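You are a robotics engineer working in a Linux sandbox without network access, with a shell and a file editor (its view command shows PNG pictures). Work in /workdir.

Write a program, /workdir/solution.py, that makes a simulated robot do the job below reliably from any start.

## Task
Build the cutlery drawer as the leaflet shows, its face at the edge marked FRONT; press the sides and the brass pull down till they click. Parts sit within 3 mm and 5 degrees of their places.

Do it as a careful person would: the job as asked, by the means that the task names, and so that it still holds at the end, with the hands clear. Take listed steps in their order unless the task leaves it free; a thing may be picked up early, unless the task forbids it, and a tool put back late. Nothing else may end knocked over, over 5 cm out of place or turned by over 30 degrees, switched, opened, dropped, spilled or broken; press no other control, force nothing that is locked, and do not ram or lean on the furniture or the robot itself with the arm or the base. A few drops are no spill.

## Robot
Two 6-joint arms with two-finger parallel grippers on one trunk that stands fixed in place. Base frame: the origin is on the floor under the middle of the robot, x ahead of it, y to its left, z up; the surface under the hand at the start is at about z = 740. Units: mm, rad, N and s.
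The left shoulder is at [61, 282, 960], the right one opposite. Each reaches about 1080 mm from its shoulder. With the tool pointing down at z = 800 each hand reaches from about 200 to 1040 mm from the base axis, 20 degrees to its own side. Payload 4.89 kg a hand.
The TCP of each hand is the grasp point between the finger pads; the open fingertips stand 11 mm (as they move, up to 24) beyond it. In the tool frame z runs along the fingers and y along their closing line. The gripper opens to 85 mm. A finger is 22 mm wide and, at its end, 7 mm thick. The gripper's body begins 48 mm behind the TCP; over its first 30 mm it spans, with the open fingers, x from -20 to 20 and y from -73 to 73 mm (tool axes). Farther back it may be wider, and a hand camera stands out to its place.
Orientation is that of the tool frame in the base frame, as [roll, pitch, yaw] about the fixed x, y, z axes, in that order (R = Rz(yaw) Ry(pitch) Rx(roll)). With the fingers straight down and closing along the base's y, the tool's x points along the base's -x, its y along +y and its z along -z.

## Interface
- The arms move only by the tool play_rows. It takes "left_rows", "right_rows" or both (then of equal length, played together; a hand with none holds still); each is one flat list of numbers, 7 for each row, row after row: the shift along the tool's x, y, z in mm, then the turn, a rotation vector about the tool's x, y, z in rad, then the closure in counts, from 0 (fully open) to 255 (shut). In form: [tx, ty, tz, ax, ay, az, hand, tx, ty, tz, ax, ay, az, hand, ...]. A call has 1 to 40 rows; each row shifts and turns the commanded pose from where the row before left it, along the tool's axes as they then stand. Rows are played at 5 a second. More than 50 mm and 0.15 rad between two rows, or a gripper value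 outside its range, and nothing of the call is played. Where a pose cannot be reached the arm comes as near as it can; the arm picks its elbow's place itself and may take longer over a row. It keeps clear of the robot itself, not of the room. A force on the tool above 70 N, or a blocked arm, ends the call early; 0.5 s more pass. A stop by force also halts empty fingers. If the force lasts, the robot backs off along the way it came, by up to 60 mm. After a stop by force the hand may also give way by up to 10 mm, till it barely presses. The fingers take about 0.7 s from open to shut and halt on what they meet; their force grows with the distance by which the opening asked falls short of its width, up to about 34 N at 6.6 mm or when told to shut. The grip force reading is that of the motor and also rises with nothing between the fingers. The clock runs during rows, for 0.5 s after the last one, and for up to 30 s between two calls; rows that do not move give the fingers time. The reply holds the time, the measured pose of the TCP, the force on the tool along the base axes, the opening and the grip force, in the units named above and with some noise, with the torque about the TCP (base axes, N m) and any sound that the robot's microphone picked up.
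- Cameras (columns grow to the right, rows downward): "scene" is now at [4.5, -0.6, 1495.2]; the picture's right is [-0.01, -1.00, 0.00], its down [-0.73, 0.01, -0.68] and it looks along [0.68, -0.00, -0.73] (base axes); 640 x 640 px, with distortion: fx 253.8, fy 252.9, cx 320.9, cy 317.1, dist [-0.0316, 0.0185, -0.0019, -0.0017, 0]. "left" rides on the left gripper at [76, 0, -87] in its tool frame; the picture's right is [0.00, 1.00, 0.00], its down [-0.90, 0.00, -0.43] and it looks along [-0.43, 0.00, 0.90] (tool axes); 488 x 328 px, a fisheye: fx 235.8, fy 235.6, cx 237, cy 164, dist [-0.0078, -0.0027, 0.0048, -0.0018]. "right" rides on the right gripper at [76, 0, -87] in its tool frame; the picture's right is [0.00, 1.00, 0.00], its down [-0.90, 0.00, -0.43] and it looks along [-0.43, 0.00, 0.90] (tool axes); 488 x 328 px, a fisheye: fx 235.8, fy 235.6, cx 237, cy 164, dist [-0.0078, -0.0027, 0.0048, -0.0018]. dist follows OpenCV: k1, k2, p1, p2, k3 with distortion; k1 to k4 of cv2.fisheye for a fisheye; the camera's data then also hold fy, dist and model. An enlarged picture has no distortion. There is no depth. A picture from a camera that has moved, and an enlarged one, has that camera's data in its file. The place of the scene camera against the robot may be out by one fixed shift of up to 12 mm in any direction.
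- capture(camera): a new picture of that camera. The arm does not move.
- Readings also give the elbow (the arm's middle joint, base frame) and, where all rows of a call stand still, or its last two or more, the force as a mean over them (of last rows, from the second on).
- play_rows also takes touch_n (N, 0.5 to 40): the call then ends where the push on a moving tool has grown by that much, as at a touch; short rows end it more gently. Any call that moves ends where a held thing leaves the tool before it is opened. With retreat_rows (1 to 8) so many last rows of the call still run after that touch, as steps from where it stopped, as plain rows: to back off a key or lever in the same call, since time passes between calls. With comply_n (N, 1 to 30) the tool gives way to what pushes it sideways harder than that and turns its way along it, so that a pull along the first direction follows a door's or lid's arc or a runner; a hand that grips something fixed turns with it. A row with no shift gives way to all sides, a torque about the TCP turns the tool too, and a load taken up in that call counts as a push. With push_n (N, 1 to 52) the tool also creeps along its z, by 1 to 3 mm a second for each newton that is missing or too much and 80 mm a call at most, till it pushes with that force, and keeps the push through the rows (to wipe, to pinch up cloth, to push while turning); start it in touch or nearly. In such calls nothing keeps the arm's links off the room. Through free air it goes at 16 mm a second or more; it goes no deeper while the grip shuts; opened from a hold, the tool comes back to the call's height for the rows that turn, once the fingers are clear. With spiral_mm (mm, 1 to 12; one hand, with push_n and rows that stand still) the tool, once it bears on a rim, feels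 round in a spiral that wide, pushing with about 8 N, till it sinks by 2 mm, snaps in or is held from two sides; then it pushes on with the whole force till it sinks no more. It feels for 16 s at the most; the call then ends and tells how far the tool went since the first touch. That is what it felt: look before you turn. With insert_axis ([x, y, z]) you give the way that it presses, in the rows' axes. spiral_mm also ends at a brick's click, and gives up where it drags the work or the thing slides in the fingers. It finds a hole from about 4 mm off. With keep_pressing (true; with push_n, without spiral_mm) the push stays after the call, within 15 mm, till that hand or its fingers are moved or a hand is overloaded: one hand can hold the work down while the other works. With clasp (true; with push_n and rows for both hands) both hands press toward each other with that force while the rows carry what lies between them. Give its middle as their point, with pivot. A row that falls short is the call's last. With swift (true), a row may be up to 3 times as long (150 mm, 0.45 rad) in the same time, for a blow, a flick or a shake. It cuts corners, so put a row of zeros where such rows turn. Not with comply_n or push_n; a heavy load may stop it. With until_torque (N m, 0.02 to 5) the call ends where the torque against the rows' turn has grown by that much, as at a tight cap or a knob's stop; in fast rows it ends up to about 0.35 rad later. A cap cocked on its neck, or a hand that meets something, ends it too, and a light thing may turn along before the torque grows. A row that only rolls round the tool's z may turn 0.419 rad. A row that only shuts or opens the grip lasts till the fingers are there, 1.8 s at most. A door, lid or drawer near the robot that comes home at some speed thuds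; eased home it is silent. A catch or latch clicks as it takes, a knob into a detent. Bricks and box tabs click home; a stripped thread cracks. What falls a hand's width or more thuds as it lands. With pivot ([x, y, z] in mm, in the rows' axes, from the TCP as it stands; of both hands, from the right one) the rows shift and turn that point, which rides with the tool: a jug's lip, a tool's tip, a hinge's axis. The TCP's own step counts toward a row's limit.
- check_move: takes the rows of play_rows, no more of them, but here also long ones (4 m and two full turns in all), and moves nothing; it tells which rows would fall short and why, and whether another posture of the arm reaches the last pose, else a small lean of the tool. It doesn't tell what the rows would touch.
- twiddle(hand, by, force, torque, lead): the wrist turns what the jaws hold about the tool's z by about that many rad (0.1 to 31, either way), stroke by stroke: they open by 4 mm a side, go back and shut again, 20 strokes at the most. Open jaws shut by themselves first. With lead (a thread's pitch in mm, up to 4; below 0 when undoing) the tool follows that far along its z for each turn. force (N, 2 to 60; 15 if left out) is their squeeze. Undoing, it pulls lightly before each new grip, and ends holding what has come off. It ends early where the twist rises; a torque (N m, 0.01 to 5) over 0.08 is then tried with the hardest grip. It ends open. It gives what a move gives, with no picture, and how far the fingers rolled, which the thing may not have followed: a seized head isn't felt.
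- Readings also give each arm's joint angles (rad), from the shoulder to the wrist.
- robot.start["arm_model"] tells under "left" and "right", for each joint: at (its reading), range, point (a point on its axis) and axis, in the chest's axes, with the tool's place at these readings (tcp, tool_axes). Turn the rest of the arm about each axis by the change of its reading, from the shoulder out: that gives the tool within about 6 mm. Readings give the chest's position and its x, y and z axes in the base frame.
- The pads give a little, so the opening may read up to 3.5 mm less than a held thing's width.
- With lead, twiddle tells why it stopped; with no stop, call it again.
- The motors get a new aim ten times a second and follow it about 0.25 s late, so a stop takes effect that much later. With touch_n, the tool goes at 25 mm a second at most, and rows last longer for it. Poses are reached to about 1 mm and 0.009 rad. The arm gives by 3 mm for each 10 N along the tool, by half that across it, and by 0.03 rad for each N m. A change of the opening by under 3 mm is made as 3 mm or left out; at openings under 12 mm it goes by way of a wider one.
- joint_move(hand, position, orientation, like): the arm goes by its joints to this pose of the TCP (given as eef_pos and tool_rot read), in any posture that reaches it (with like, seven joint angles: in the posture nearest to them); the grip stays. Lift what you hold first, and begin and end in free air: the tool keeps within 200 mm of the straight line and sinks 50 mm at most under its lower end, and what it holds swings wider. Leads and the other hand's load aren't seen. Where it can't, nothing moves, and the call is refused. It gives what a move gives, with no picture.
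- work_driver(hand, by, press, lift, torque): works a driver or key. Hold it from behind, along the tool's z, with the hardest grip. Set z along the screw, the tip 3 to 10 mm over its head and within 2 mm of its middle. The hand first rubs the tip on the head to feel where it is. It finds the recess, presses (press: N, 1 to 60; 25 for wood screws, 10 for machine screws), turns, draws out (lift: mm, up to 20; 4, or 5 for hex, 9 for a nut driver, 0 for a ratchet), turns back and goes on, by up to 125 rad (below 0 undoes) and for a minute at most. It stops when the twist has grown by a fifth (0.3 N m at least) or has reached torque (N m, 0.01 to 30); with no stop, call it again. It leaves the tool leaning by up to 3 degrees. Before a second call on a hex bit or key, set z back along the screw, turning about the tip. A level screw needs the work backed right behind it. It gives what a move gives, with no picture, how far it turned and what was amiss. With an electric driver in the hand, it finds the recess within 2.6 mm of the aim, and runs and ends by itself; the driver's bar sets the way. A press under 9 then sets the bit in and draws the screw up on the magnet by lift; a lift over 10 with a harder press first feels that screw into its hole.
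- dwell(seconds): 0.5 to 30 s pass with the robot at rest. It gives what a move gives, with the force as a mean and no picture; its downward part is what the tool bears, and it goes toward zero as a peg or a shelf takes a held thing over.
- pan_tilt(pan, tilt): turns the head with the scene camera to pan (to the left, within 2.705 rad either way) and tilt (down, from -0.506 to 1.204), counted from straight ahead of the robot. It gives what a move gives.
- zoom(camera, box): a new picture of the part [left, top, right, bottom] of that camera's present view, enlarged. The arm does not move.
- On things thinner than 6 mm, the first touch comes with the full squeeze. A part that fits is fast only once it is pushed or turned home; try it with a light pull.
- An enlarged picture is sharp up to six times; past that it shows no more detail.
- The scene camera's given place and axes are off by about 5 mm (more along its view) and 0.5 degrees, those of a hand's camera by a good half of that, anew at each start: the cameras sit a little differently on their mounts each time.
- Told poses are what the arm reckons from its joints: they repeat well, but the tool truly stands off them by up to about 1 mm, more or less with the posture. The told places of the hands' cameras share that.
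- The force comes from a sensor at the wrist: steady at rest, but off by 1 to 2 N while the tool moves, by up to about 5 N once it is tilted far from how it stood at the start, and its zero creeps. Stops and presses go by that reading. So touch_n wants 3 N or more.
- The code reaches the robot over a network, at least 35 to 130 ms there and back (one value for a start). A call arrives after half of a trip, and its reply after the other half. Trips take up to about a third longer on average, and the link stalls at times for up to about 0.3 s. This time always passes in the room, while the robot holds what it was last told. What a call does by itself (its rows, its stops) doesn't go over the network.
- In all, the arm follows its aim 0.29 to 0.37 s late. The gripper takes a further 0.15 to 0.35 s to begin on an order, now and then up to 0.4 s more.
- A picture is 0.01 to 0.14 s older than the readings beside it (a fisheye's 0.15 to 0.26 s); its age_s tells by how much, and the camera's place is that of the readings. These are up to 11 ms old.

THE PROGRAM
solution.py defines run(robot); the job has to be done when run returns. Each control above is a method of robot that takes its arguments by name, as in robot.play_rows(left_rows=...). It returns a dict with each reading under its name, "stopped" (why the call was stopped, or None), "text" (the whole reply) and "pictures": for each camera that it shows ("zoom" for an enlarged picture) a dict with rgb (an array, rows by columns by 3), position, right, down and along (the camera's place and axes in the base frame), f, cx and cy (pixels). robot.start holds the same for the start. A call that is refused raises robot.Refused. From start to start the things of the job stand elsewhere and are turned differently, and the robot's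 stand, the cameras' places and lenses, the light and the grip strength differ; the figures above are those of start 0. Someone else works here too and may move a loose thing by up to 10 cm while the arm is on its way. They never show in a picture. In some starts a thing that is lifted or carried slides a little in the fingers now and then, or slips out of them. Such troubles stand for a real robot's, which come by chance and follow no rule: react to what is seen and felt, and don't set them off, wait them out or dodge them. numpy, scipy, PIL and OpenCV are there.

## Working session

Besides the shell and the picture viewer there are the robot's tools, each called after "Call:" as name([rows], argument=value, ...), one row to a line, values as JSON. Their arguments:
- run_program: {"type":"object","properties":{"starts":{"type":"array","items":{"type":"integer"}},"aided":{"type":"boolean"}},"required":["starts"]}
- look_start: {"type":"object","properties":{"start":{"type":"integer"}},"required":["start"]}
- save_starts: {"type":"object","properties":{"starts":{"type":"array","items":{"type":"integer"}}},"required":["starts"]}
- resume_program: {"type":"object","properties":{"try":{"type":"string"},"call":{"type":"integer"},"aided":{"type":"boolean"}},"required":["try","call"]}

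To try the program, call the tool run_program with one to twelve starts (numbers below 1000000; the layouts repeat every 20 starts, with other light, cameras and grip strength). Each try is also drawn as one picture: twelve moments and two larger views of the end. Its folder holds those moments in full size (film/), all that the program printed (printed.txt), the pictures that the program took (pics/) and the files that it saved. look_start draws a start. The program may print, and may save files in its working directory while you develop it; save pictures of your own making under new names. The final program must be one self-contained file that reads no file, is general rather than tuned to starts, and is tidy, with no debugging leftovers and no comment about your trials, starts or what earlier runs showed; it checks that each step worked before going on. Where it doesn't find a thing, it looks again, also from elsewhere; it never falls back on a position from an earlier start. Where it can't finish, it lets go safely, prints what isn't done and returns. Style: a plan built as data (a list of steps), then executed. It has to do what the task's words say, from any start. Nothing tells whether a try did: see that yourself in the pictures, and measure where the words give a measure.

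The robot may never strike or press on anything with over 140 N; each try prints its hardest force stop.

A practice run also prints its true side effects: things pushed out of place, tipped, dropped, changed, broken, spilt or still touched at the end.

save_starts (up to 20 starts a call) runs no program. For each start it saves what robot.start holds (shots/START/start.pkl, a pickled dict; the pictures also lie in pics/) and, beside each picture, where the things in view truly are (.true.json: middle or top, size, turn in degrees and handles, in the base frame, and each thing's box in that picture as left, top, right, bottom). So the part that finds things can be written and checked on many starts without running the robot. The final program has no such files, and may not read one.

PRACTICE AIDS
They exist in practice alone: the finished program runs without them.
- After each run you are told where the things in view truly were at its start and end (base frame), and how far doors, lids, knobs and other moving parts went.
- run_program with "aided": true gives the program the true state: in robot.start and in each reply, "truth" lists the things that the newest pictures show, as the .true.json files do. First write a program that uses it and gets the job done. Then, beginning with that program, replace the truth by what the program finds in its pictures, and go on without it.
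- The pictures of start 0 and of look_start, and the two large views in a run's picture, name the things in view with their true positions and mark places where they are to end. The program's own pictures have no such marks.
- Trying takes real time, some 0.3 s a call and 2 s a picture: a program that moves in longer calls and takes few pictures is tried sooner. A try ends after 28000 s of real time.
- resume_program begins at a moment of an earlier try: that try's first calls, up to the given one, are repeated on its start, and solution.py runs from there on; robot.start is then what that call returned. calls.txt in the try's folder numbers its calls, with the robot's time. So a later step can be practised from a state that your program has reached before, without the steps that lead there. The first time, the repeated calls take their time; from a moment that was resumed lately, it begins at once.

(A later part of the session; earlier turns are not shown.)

```bash
cd /workdir && cat runs/044_start52/log.txt | head -80; ls runs/044_start52 runs/044_start52/pics; cat runs/044_start52/printed.txt | tail
```

```text
STEP 0 #0 
[0s #0 cpu0] survey
[52s #28 cpu25] look_for short divider 
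   found [(np.float64(0.65), 61), (np.float64(0.63), 57), (np.float64(0.71), 63)]
   at [762.06 273.39 771.26] up [-0.01 -0.03  1.  ] err None
   found [(np.float64(0.7), 132), (np.float64(0.69), 130), (np.float64(0.7), 132)]
   at [669.81 275.27 773.1 ] up [ 0.01 -0.07  1.  ] err None
[93s #38 cpu52] look_for short divider 
   found [(np.float64(0.66), 61), (np.float64(0.66), 61), (np.float64(0.66), 62)]
   at [760.95 273.09 772.66] up [0.01 0.02 1.  ] err None
   found [(np.float64(0.69), 130), (np.float64(0.69), 129), (np.float64(0.69), 130)]
   at [762.02 274.07 773.14] up [-0.   -0.03  1.  ] err None
[128s #46 cpu78] look_for pull 
   found [(np.float64(0.68), 155), (np.float64(0.69), 157), (np.float64(0.68), 155)]
   at [841.11 348.89 746.85] up [ 0. -0.  1.] err None
   found [(np.float64(0.71), 333), (np.float64(0.71), 334), (np.float64(0.71), 333)]
   at [841.18 348.89 746.88] up [0. 0. 1.] err None
STEP 1 #54 
[168s #54 cpu115] prepare
site [  0. -20.]
[168s #54 cpu117] park cross divider
[168s #54 cpu118] pick  cross divider
   scores (np.float64(0.84), np.float64(0.84))
   confirm [ 0.1 -0.7  0.   0.  -0.   1.6] err None
   scores (np.float64(0.85), np.float64(0.84))
   confirm [ 0.2 -0.3  0.  -0.   0.  -0.5] err None
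[211s #66 cpu118] set_down right 
   part 0.75 [ 0.7  0.1 -0.9 -0.1 -0.6 -0.2] err None
[222s #74 cpu118] drag bottom   
   drawer 0.74
SETBACK the word FRONT isn't to be seen
[241s #84 cpu120] get_clear
[241s #84 cpu120] prepare
site [0. 0.]
   drawer 0.69
SETBACK the word FRONT isn't to be seen
[243s #86 cpu121] get_clear
[243s #86 cpu121] get_clear
[247s #87 cpu121] prepare
   drawer 0.70
site [0. 0.]
   drawer 0.69
SETBACK the word FRONT isn't to be seen
[253s #91 cpu122] get_clear
[253s #91 cpu122] prepare
site [0. 0.]
   drawer 0.71
SETBACK the word FRONT isn't to be seen
[255s #93 cpu123] get_clear
[255s #93 cpu123] get_clear
[259s #94 cpu123] prepare
   drawer 0.69
site [0. 0.]
   drawer 0.74
SETBACK the word FRONT isn't to be seen
[265s #98 cpu124] get_clear
[265s #98 cpu124] prepare
site [0. 0.]
   drawer 0.72
SETBACK the word FRONT isn't to be seen
[267s #100 cpu125] get_clear
[267s #100 cpu125] get_clear
[272s #102 cpu125] prepare
   drawer 0.74
site [0. 0.]
   drawer 0.70
SETBACK the word FRONT isn't to be seen
STEP 16 #107 
[279s #107 cpu126] get_clear
end 284 109 cpu 125.56131205
runs/044_start52:
calls.txt
film
film.png
log.txt
pics
printed.txt
snap_034_find.pkl
snap_038_find.pkl
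snap_042_find.pkl
snap_046_find.pkl
snap_050_find.pkl
snap_054_find.pkl
snap_059_confirm.pkl
snap_061_confirm.pkl
snap_070_measure.pkl
solution.py
state_00.pkl
state_01.pkl
state_16.pkl

runs/044_start52/pics:
000_left.json
000_left.png
000_right.json
000_right.png
000_scene.json
000_scene.png
004_zoom.json
004_zoom.png
005_zoom.json
005_zoom.png
006_zoom.json
006_zoom.png
007_zoom.json
007_zoom.png
008_zoom.json
008_zoom.png
009_zoom.json
009_zoom.png
012_left.json
012_left.png
014_left.json
014_left.png
017_left.json
017_left.png
021_right.json
021_right.png
024_right.json
024_right.png
026_right.json
026_right.png
030_left.json
030_left.png
035_right.json
035_right.png
040_left.json
040_left.png
041_zoom.json
041_zoom.png
042_zoom.json
042_zoom.png
045_left.json
045_left.png
046_zoom.json
046_zoom.png
047_zoom.json
047_zoom.png
050_left.json
050_left.png
051_zoom.json
051_zoom.png
052_zoom.json
052_zoom.png
055_left.json
055_left.png
056_zoom.json
056_zoom.png
057_zoom.json
057_zoom.png
060_left.json
060_left.png
061_zoom.json
061_zoom.png
062_zoom.json
062_zoom.png
065_left.json
065_left.png
066_zoom.json
066_zoom.png
067_zoom.json
067_zoom.png
073_right.json
073_right.png
075_right.json
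075_right.png
084_right.json
084_right.png
085_zoom.json
085_zoom.png
101_right.json
101_right.png
104_right.json
104_right.png
107_right.json
107_right.png
109_right.json
109_right.png
111_right.json
111_right.png
115_right.json
115_right.png
117_right.json
117_right.png
119_right.json
119_right.png
125_right.json
125_right.png
127_right.json
127_right.png
Given up: the word FRONT isn't to be seen. Not done: laying out the bottom, building in the left side, building in the right side, building in the inner front, building in the back, building in the cross divider, building in the long divider, building in the long divider, building in the long divider, building in the short divider, building in the short divider, building in the face, building in the pull, building in the till, making sure of the catches.
```

```bash
cd /workdir && cat src/85_skills.py src/90_plan.py src/95_run.py
```

```text
# ---------------------------------------------------------------------------------------------
# What the hands do
# ---------------------------------------------------------------------------------------------

def slid(sinks, tilts, slips):
    """The fit of a load that may have sunk, turned and slipped along between the pads."""
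    return Refit((1.5, 0.7, 4.0, 0.0005, 0.05, 0.0005),
                 [[shift(z=-sink) @ spin(Y, tilt) for sink in sinks for tilt in tilts],
                  [shift(slip) for slip in slips]])


STILL_HELD = Refit((0.4, 0.05, 0.6, 0.0005, 0.002, 0.0005), [[shift()]], DOUBTFUL)
SLID = slid((0, 6), (0, -0.07, 0.07, -0.18, 0.18), (0, -2.5, 2.5))
SLID_FAR = slid((-6, 0, 6, 12, 18), (0, -0.1, 0.1, -0.26, 0.26), range(-48, 49, 3))
SEATED = Refit((1.5, 1.5, 4.0, 0.03, 0.03, 0.01),
               [[shift(z=rise) for rise in (0, 5, 11)] + [shift(y=off) for off in (-9, -4, 4, 9)]])
NUDGES = ((0, 0), (0, 0), (0, -1.5), (0, 1.5), (2, 0), (-2, 0), (0, -2.8), (0, 2.8))
SHAKES = ((0, 0, -1), (1.2, 0, -1.5), (0, 1.2, -1.5), (-1.2, 0, -2), (0, -1.2, -2), (0, 0, -3),
          (0, 0, -4.5))
SHOWING_ROOM = ((0, 0), (40, 0), (0, 40), (40, 80), (100, 80), (170, 80))
LOOK_DISTANCE = 110.0
GIVE = 0.26
FIRM, GENTLE = 50.0, 12.0


def stand_off(cell, tool, opening):
    """The tool's pose, backed off till the fingers, open or shut, are clear of everything."""
    obstacles, fingers = cell.world.obstacles(), gripper_boxes(opening) + gripper_boxes(0)
    poses = [tool @ shift(z=-back) for back in np.arange(15.0, 120.0, 3.0)]
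    return next((pose for pose in poses if fingers.at(pose).gap(obstacles) > 6), poses[-1])


def close_on(arm, part, grasp):
    """Slide the open fingers over the part and shut them on it."""
    start = arm.aim
    met = arm.touch(part.pose @ grasp.tool, 8)
    if not met:
        arm.set_opening(0)
    if met or abs(arm.opening - grasp.width) > 3.5:
        arm.set_opening(grasp.opening)
        arm.move(start, step=15.0)
        raise Setback(f"the {arm.side} hand got no hold of the {part.name}")
    error = difference(arm.pose, part.pose @ grasp.tool) * (1, 0, 1, 0, 1, 0)
    arm.load, arm.grasp = part, grasp
    arm.hold = inverse(grasp.tool @ make_pose(error[:3], error[3:]))


def take(cell, arm, part, grasp):
    """Look at the part from some way off and from close by, then take hold of it."""
    arm.set_opening(grasp.opening)
    cell.travel(arm, within_reach(arm, part.pose @ grasp.tool @ shift(z=-LOOK_DISTANCE)))
    pictures, least = cell.close_ups(arm, part), 0.3 if holder(cell.arms, part) else 0.42
    confirm(cell.world, part, pictures, least)
    cell.travel(arm, stand_off(cell, part.pose @ grasp.tool, grasp.opening))
    confirm(cell.world, part, cell.close_ups(arm, part), least, earlier=pictures)
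    arm.move(stand_off(cell, part.pose @ grasp.tool, grasp.opening))
    close_on(arm, part, grasp)


def let_go(cell, arm):
    """Open the fingers and draw them off the part."""
    arm.load = None
    arm.set_opening(arm.grasp.opening)
    arm.move(stand_off(cell, arm.aim, arm.grasp.opening), step=15.0)


def lift(cell, arm):
    """Raise the load straight up till it is free."""
    part, start = arm.load, arm.aim
    height = free_height(part.boxes(), cell.world.obstacles(without=[part]), 6.0) + 10
    if arm.touch(raised(start, height), 15):
        arm.touch(start, 15)
        let_go(cell, arm)
        raise Setback(f"the {part.name} is stuck")


def pick(cell, transfer, part):
    """Pick the part up, unless the arm holds it already."""
    if transfer.arm.load is not part:
        cell.engage(transfer.arm)
        take(cell, transfer.arm, part, transfer.grasp)
        lift(cell, transfer.arm)


def show_load(cell, arm):
    """If the scene camera sees a thin load edge on, turn it; returns whether it was turned."""
    place, obstacles = arm.load.pose[:3, 3], cell.world.obstacles(without=[arm.load])
    sight = unit(cell.overview.eye - place)
    if arm.grasp.width > 20 or abs(arm.aim[:3, 1] @ sight) > 0.4:
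        return False
    for (inward, rise), turn in itertools.product(SHOWING_ROOM, (0.5, -0.5, 0.8, -0.8, 1.2, -1.2)):
        nearer = place + inward * toward_base(arm, place) + rise * Z
        pose = shift(*nearer) @ spin(Z, turn) @ shift(*-place) @ arm.aim
        posture = arm.posture(pose)
        if (abs(pose[:3, 1] @ sight) > 0.5 and clearance(arm.moving().at(pose), obstacles) > 12
                and posture.easy and abs(posture.turn - arm.posture(arm.aim).turn) < 2):
            cell.travel(arm, pose)
            return True
    return False


def measure_load(cell, arm, with_drawer=False, edge_on=False):
    """Measure how the load sits between the pads, along which it may have slid."""
    world, part, tool = cell.world, arm.load, arm.pose
    pictures = cell.close_ups(arm, part, [part, *world.built] if with_drawer else [part])
    drawer = measure_drawer(world, pictures, [pictures[-1].mount]) if with_drawer else []
    pivot = tool @ shift(z=6) @ spin(Y, np.arctan2(tool[2, 0], tool[2, 2]))
    refits = [STILL_HELD, SLID, SLID_FAR] if edge_on else [SLID, SLID_FAR]
    measure_part(world, part, pictures, pivot, refits, drawer)
    arm.hold = inverse(tool) @ part.pose


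def set_down(cell, arm, goal):
    """Carry the load to a place on the table and leave it there."""
    part = arm.load
    cell.travel(arm, raised(goal, TRAVEL_MARGIN + 5) @ inverse(arm.hold))
    show_load(cell, arm)
    measure_load(cell, arm)
    cell.travel(arm, raised(goal, 8) @ inverse(arm.hold))
    arm.touch(raised(goal, -6) @ inverse(arm.hold), 4)
    part.pose = goal
    let_go(cell, arm)


def lay_down(cell, arm):
    """Lower the load where it is till it is borne, and leave it to settle."""
    part = arm.load
    arm.touch(raised(arm.aim, TABLE - arm.moving().at(arm.aim).lowest()), 5)
    let_go(cell, arm)
    part.lose()


def hand_over(cell, part, giver, meeting, taker):
    """Pass the part from one hand to the other."""
    pick(cell, giver, part)
    cell.travel(giver.arm, meeting @ inverse(giver.arm.hold))
    measure_load(cell, giver.arm)
    expected = part.pose
    try:
        take(cell, taker.arm, part, taker.grasp)
    finally:
        fingers = gripper_boxes(giver.grasp.opening).at(giver.arm.pose)
        if part.pose is None or fingers.gap(part.boxes()) < 1:
            part.pose = expected
        giver.arm.hold = inverse(giver.arm.pose) @ part.pose
    let_go(cell, giver.arm)
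    cell.travel(giver.arm, giver.arm.aim @ shift(z=-50))
    cell.rest(giver.arm)


def line_up(cell, arm, tool_at, height):
    """Bring the load to this height over its seat, and correct its place by sight."""
    world, part = cell.world, arm.load
    cell.travel(arm, tool_at(height + 20))
    edge_on = show_load(cell, arm)
    measure_load(cell, arm, with_drawer=True)
    if edge_on:
        cell.travel(arm, tool_at(height + 20))
    for _ in range(4):
        arm.move(tool_at(height))
        expected = inverse(world.bottom.pose) @ part.pose
        measure_load(cell, arm, with_drawer=True, edge_on=edge_on)
        if apart(part.shape, inverse(world.bottom.pose) @ part.pose, expected) < 1.5:
            break
    arm.move(tool_at(height))


def ease_down(arm, tool_at, way, free):
    """Lower the load through heights and offsets, and at the last one give way to what pushes it
    aside.  Returns how much harder it is borne than when it hung free."""
    for _ in range(4):
        poses = [tool_at(*place) for place in way for _ in range(2)]
        if arm.play(poses + poses[-1:] * 4, touch_n=20):
            return np.inf
        push, way = arm.force - free, way[-1:]
        log('   rim', way[0][0], 'force', push, arm.link.readings[arm.side + "_moment"])
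        if np.hypot(*push[:2]) < 1.1:
            break
        arm.hold = inverse(arm.aim) @ shift(*-unit(push * (1, 1, 0))) @ arm.aim @ arm.hold
    return push[2]


def pass_rim(arm, tool_at, rim):
    """Ease the load past a rim, shaking it a little, and in a deep groove also past its taper;
    returns whether it goes freely."""
    arm.play([arm.aim] * 6)
    free, shakes = arm.force, [(rim + z, x, y) for x, y, z in SHAKES]
    return (not arm.touch(tool_at(rim + 1.5), 8) and ease_down(arm, tool_at, shakes, free) < 1.4
            and (rim < 40 or ease_down(arm, tool_at, [(rim - 7,), (rim - 10,)], free) < 6))


def insert(cell, arm, step, seat):
    """Hold the load over its seat, line it up by sight and lower it in.  If it catches on a rim,
    try again, later also a little aside."""
    world, part, top = cell.world, arm.load, step.rims[0]

    def tool_at(height, x=0.0, y=0.0):
        over = shift(x, y - step.lead * np.clip(height / top, 0, 1), height)
        return world.bottom.pose @ over @ seat @ shift(*nudge) @ inverse(arm.hold)

    cell.engage(arm)
    for nudge in NUDGES:
        line_up(cell, arm, tool_at, top + 5)
        seen = arm.hold
        if all(pass_rim(arm, tool_at, rim) for rim in step.rims):
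            if step.rub:
                arm.touch(tool_at(1), 5)
                arm.play([tool_at(1, step.rub * x) for x in (0, 0.5, 1, 1, 0, -1, -1, -1, 0, 0)])
            arm.touch(tool_at(-3), 20 if part.shape.catches else 10)
        short = (inverse(world.bottom.pose) @ part.pose)[2, 3] - seat[2, 3]
        log('   short %.1f' % short, nudge)
        if cell.clicked or short < min(step.rims[-1] / 2, 12):
            return let_go(cell, arm)
        arm.hold = seen
        arm.move(raised(arm.aim, top + 20 - short), step=14.0)
    world.drawer_doubted = True
    raise Setback(f"the {part.name} doesn't go in")


def fingertip_on(cell, places, dragged=()):
    """Set shut fingertips on the first of the places; returns their arm and its force reading
    from before the touch."""
    plan = plan_fingertip(cell.arms, places, cell.world.obstacles(without=dragged),
                          joined(part.boxes() for part in dragged))
    if plan is None:
        raise Setback("no hand reaches the place to press on")
    arm, pose = plan
    cell.engage(arm)
    arm.set_opening(0)
    if arm.opening > 3.5:
        arm.set_opening(arm.opening + 18)
        raise Setback(f"something is still between the fingers of the {arm.side} hand")
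    cell.travel(arm, raised(pose, 15))
    free = arm.force
    if not arm.touch(raised(pose, -12), 5):
        arm.move(raised(pose, 15))
        raise Setback("there was nothing to press on")
    return arm, free


def press(cell, part, place, force):
    """Press on a place on the part's top, harder and harder up to the force or till it clicks.
    The push is aimed into the bottom, so as not to lever the drawer.  Returns the tool's pose."""
    bottom, point = cell.world.bottom.pose, carry(part.pose, (*place, part.shape.half[2]))
    foot = carry(bottom, np.clip(carry(inverse(bottom), point), -123, 123) * (1, 1, 0))
    arm, free = fingertip_on(cell, [point])
    start, latched = arm.aim, cell.link.latched
    excess = gripper_boxes(0).at(start).gap(part.boxes())
    log('   excess at touch %.1f' % excess)
    if excess > 3.2:
        part.pose = raised(part.pose, excess)
        raise Setback(f"the {part.name} stands higher than it seemed")
    for _ in range(12):
        push = arm.force - free
        wanted = min(push[2] + 20, force + 7) * unit(point - foot)
        log('   pressing', arm.pose[:3, 3] - start[:3, 3], arm.aim[:3, 3] - start[:3, 3], push, 'wanted', wanted)
        if (push[2] > force or cell.link.latched != latched
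                or arm.play([shift(*(GIVE * (push - wanted))) @ arm.aim] * 3)):
            break
    pressed = arm.pose
    log('   pressed', arm.pose[:3, 3] - start[:3, 3], arm.force - free, 'excess %.1f' % gripper_boxes(0).at(pressed).gap(part.boxes()))
    arm.move(start, raised(start, 15), step=15.0)
    return pressed


def click_home(cell, parts):
    """Press on the first of the parts, and on all of them if a catch has popped open, till all
    catches hold; returns whether they do."""
    parts = [part for part in parts if part.shape.catches]
    suspects = parts if cell.link.popped else parts[:1]
    for part, place in ((part, place) for part in suspects for place in part.shape.catches):
        if cell.link.latched < len(parts):
            press(cell, part, place, FIRM)
    return cell.link.latched >= len(parts)


def drag(cell, part, place, way, force):
    """Draw a part over the table with the fingertips, from a place on its top or behind it."""
    arm, _ = fingertip_on(cell, np.linspace(place, place + way, 6), [part])
    if place[2] > TABLE:
        poses = arm.way(arm.aim, shift(*way) @ arm.aim, max(5.0, np.linalg.norm(way) / 36))
        arm.play([arm.aim] * 3 + poses, push_n=force, touch_n=force + 18)
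    else:
        arm.move(raised(arm.aim, 3))
        arm.touch(shift(*way) @ arm.aim, force + 10)
    part.pose = shift(*way) @ part.pose
    arm.move(raised(arm.aim, 30), step=15.0)


def inspect(cell, part, seat):
    """Look at a part in its seat; returns its shift and turn from there."""
    world, place = cell.world, part.pose[:3, 3]
    arm = min(cell.arms, key=lambda arm: np.linalg.norm(arm.aim[:3, 3] - place))
    if np.linalg.norm(arm.aim[:3, 3] - place) < 150:
        cell.travel(arm, within_reach(arm, arm.aim @ shift(z=-60)))
    else:
        cell.view(arm, place, 220)
    pictures = cell.close_ups(arm, part, [part, *world.built])
    drawer = measure_drawer(world, pictures, [pictures[-1].mount])
    part.pose = world.bottom.pose @ seat
    score = measure_part(world, part, pictures, part.pose, [SEATED], drawer)
    if score < 0.35 and not cell.clicked:
        part.lose()
        raise Setback(f"the {part.name} isn't in its seat")
    log('   off', (difference(part.pose, world.bottom.pose @ seat) * K6).round(1))
    return difference(part.pose, world.bottom.pose @ seat)


def get_clear(cell):
    """Raise the hands that are low."""
    world = cell.world
    for arm in cell.arms:
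        arm.aim = arm.pose
        boxes = arm.moving().at(arm.aim)
        if boxes.lowest() < TABLE + 110:
            height = free_height(boxes, world.obstacles(without=[arm.load]), 8.0)
            arm.touch(raised(arm.aim, height + (0 if arm.load else 15)), 15)
        if not arm.load and arm.aim[2, 3] < TABLE + 140:
            cell.travel(arm, within_reach(arm, raised(arm.aim, TABLE + 150 - arm.aim[2, 3])))


# ---------------------------------------------------------------------------------------------
# The leaflet's steps
# ---------------------------------------------------------------------------------------------

@dataclass(eq=False)
class Step:
    """A part and its seat.  The rims are the heights over the seat at which the part enters
    holes or grooves.  It starts down in front of its seat by the lead, to keep it off its
    neighbours.  Just over its seat it moves to and fro by the rub, to drop into a notch."""
    part: str
    seat: np.ndarray
    rims: tuple
    lead: float = 0.0
    rub: float = 0.0


ACROSS = np.pi / 2
ASSEMBLY = [
    Step("left side", seat("left side", -123, 0, yaw=ACROSS), (9,)),
    Step("right side", seat("right side", 123, 0, yaw=ACROSS), (9,)),
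    Step("inner front", seat("inner front", 0, -123), (68,)),
    Step("back", seat("back", 0, 123), (68,)),
    Step("cross divider", seat("cross divider", 0, 58), (68,)),
    *(Step("long divider", seat("long divider", x, -32.5, yaw=ACROSS), (68, 45))
      for x in LONG_SLOTS),
    *(Step("short divider", seat("short divider", x, 90.5, yaw=ACROSS), (68, 45))
      for x in SHORT_SLOTS),
    Step("face", seat("face", 0, -145.2, foot=3), (77, 20), lead=2.5),
    Step("pull", seat("pull", 0, -153.4, foot=82), (16,), rub=3.5),
    Step("till", seat("till", 0, 88, foot=57), (23,), lead=1.5),
]


# ---------------------------------------------------------------------------------------------
# Carrying out the plan
# ---------------------------------------------------------------------------------------------

ATTEMPTS = 12
TOLERANCE = 2.0


def park(cell, part, onward=None, site=None):
    """Set the part down clear of the drawer and of its way to a new site; returns whether there
    was a way to."""
    bottom = cell.world.bottom
    site = bottom.pose if site is None else site
    keep_clear = (swept(bottom.shape.boxes, bottom.pose, site).grown(-30)
                  + finished_drawer(ASSEMBLY).at(site))
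    transfer = plan_parking(cell.arms, cell.world, part, keep_clear, onward)
    if transfer:
        pick(cell, transfer, part)
        set_down(cell, transfer.arm, transfer.goal)
    return transfer is not None


def pass_on(cell, part, goal):
    """Get the part from one hand into the other; returns whether there was a way to."""
    handover = plan_handover(cell.arms, cell.world, part, goal)
    if handover:
        hand_over(cell, part, *handover)
    return handover is not None


def draw_out(cell, part):
    """Draw the part to where it is easier to take; returns whether there was a way to."""
    plan = None if holder(cell.arms, part) else plan_drag(cell.arms, cell.world, part)
    if plan:
        (place, way), before = plan, part.pose[:3, 3]
        drag(cell, part, place, way, 8)
        part.lose()
        get_clear(cell)
        find(cell, part)
        followed = np.linalg.norm(part.pose[:3, 3] - before) > 25
        part.snags = () if followed else (*part.snags, unit(way))
    return plan is not None


def prepare(cell):
    """Clear a site that the arms reach well, bring the bottom there and read its print."""
    world, bottom = cell.world, cell.world.bottom
    if world.drawer_doubted:
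        look_at_drawer(cell)
    find_lost(cell)
    site = plan_site(cell.arms, world, ASSEMBLY)
    log('site', site[:2, 3] - bottom.pose[:2, 3])
    hindrances = in_the_way(world, site, ASSEMBLY) + [arm.load for arm in cell.arms if arm.load]
    for part in reversed(dict.fromkeys(hindrances)):
        cell.part = part
        if not park(cell, part, site=site):
            draw_out(cell, part)
            raise Setback(f"the {part.name} is in the way")
    way, cell.part = site[:3, 3] - bottom.pose[:3, 3], None
    if np.linalg.norm(way) > 10:
        drag(cell, bottom, top_of(bottom) + 60 * unit(way), way, 20)
    pictures = look_at_drawer(cell)
    if not turn_to_front(world, pictures):
        raise Setback("the word FRONT isn't to be seen")
    room, planned_room = (room_to_build(world, pose, ASSEMBLY) for pose in (bottom.pose, site))
    if apart(bottom.shape, bottom.pose, site) > 35 or room < min(3, planned_room - 3):
        raise Setback("the bottom isn't at its site")


def fetch(cell, part, step):
    """Get the part into a hand that can seat it; returns the transfer that is left to do."""
    world = cell.world
    for _ in range(4):
        goal = world.bottom.pose @ step.seat
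        transfer = plan_transfer(cell.arms, world, part, goal)
        if transfer:
            pick(cell, transfer, part)
            return transfer
        if not (park(cell, part, onward=goal) or pass_on(cell, part, goal)
                or draw_out(cell, part) or park(cell, part)):
            break
    if not holder(cell.arms, part):
        for doubted in [other for other in world.loose if other.boxes().gap(part.boxes()) < 25]:
            doubted.lose()
    raise Setback(f"no hand can take the {part.name} to its seat")


def secure(cell, part, step):
    """Press the part home and make sure that it is; returns whether it is."""
    world = cell.world
    seat = inverse(world.bottom.pose) @ nearest_alike(
        part.shape, world.bottom.pose @ step.seat, part.pose)
    fast = click_home(cell, [part, *world.built])
    off = inspect(cell, part, seat)
    if part.shape.catches:
        return fast
    if np.hypot(*off[:2]) > TOLERANCE or np.abs(off[3:]).max() > 0.06:
        return False
    if abs(off[2]) < TOLERANCE:
        return True
    part.pose = upright(part.shape, part.pose)
    fingers = gripper_boxes(0).at(press(cell, part, (0, 0), GENTLE))
    return fingers.gap(part.shape.boxes.at(world.bottom.pose @ seat)) < TOLERANCE


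def nearly_seated(cell, part, step):
    goal = cell.world.bottom.pose @ step.seat
    off = np.abs(difference(nearest_alike(part.shape, part.pose, goal), goal))
    limits = 4, 4, min(12, step.rims[-1] - 2), 0.1, 0.1, 0.05
    return not holder(cell.arms, part) and np.all(off < limits)


def build_in(cell, step):
    """Take a part to its seat, unless it is there, and see it home."""
    world = cell.world
    part = cell.part = world.next_part(step.part)
    if world.drawer_doubted:
        look_at_drawer(cell)
    if cell.clicked:
        part.pose = world.bottom.pose @ step.seat
    if not holder(cell.arms, part):
        find_lost(cell)
    if part.pose is None:
        find(cell, part)
    if not (nearly_seated(cell, part, step) and secure(cell, part, step)):
        transfer = fetch(cell, part, step)
        log('transfer', transfer.arm.side, transfer.cost)
        insert(cell, transfer.arm, step, inverse(world.bottom.pose) @ transfer.goal)
        if not secure(cell, part, step):
            raise Setback(f"the {part.name} doesn't go home")
    part.seat, cell.part = step.seat, None
    world.set_drawer(world.bottom.pose)


def check_catches(cell):
    if not click_home(cell, cell.world.built):
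        raise Setback("not all catches were heard to click")


def finish(cell):
    """Set down what is still held, and take the hands away."""
    for arm in cell.arms:
        if arm.load and not park(cell, arm.load):
            lay_down(cell, arm)
    get_clear(cell)
    for arm in cell.arms:
        cell.rest(arm)


def start_afresh(cell):
    """Set down what is held, take the hands away, and doubt the drawer and the part at issue."""
    cell.world.drawer_doubted = True
    finish(cell)
    if cell.part and cell.part.pose is not None:
        cell.part.lose()


def persist(cell, action, *arguments):
    """Carry out an action, and after a setback try it again; afresh, if that setback has come
    before.  Returns the last setback if all attempts fail, else None."""
    troubles = []
    for _ in range(ATTEMPTS):
        try:
            if troubles:
                get_clear(cell)
                if troubles.count(troubles[-1]) % 2 == 0:
                    start_afresh(cell)
            action(cell, *arguments)
            return None
        except Setback as setback:
            log('SETBACK', setback)
            troubles.append(str(setback))
    return troubles[-1]


PLAN = [("finding the parts", survey), ("laying out the bottom", prepare),
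        *((f"building in the {step.part}", build_in, step) for step in ASSEMBLY),
        ("making sure of the catches", check_catches)]


def run(robot):
    cell = Cell(robot, [step.part for step in ASSEMBLY])
    for index, (_, action, *arguments) in enumerate(PLAN):
        trouble = persist(cell, action, *arguments)
        if trouble:
            print(f"Given up: {trouble}. Not done: {', '.join(name for name, *_ in PLAN[index:])}.")
            break
    trouble = persist(cell, finish)
    if trouble:
        print(f"The hands aren't clear: {trouble}.")
```

```bash
cd /workdir && export OMP_NUM_THREADS=1 OPENBLAS_NUM_THREADS=1 && python3 -c "
from PIL import Image
import glob
fs=['012_left','014_left','017_left','021_right','024_right','026_right','101_right','104_right','127_right']
im=Image.new('RGB',(488*3,328*3))
for i,f in enumerate(fs):
    im.paste(Image.open(f'runs/044_start52/pics/{f}.png').convert('RGB'),(488*(i%3),328*(i//3)))
im.save('pics/v.png')
"
```

```text
(no output)
```

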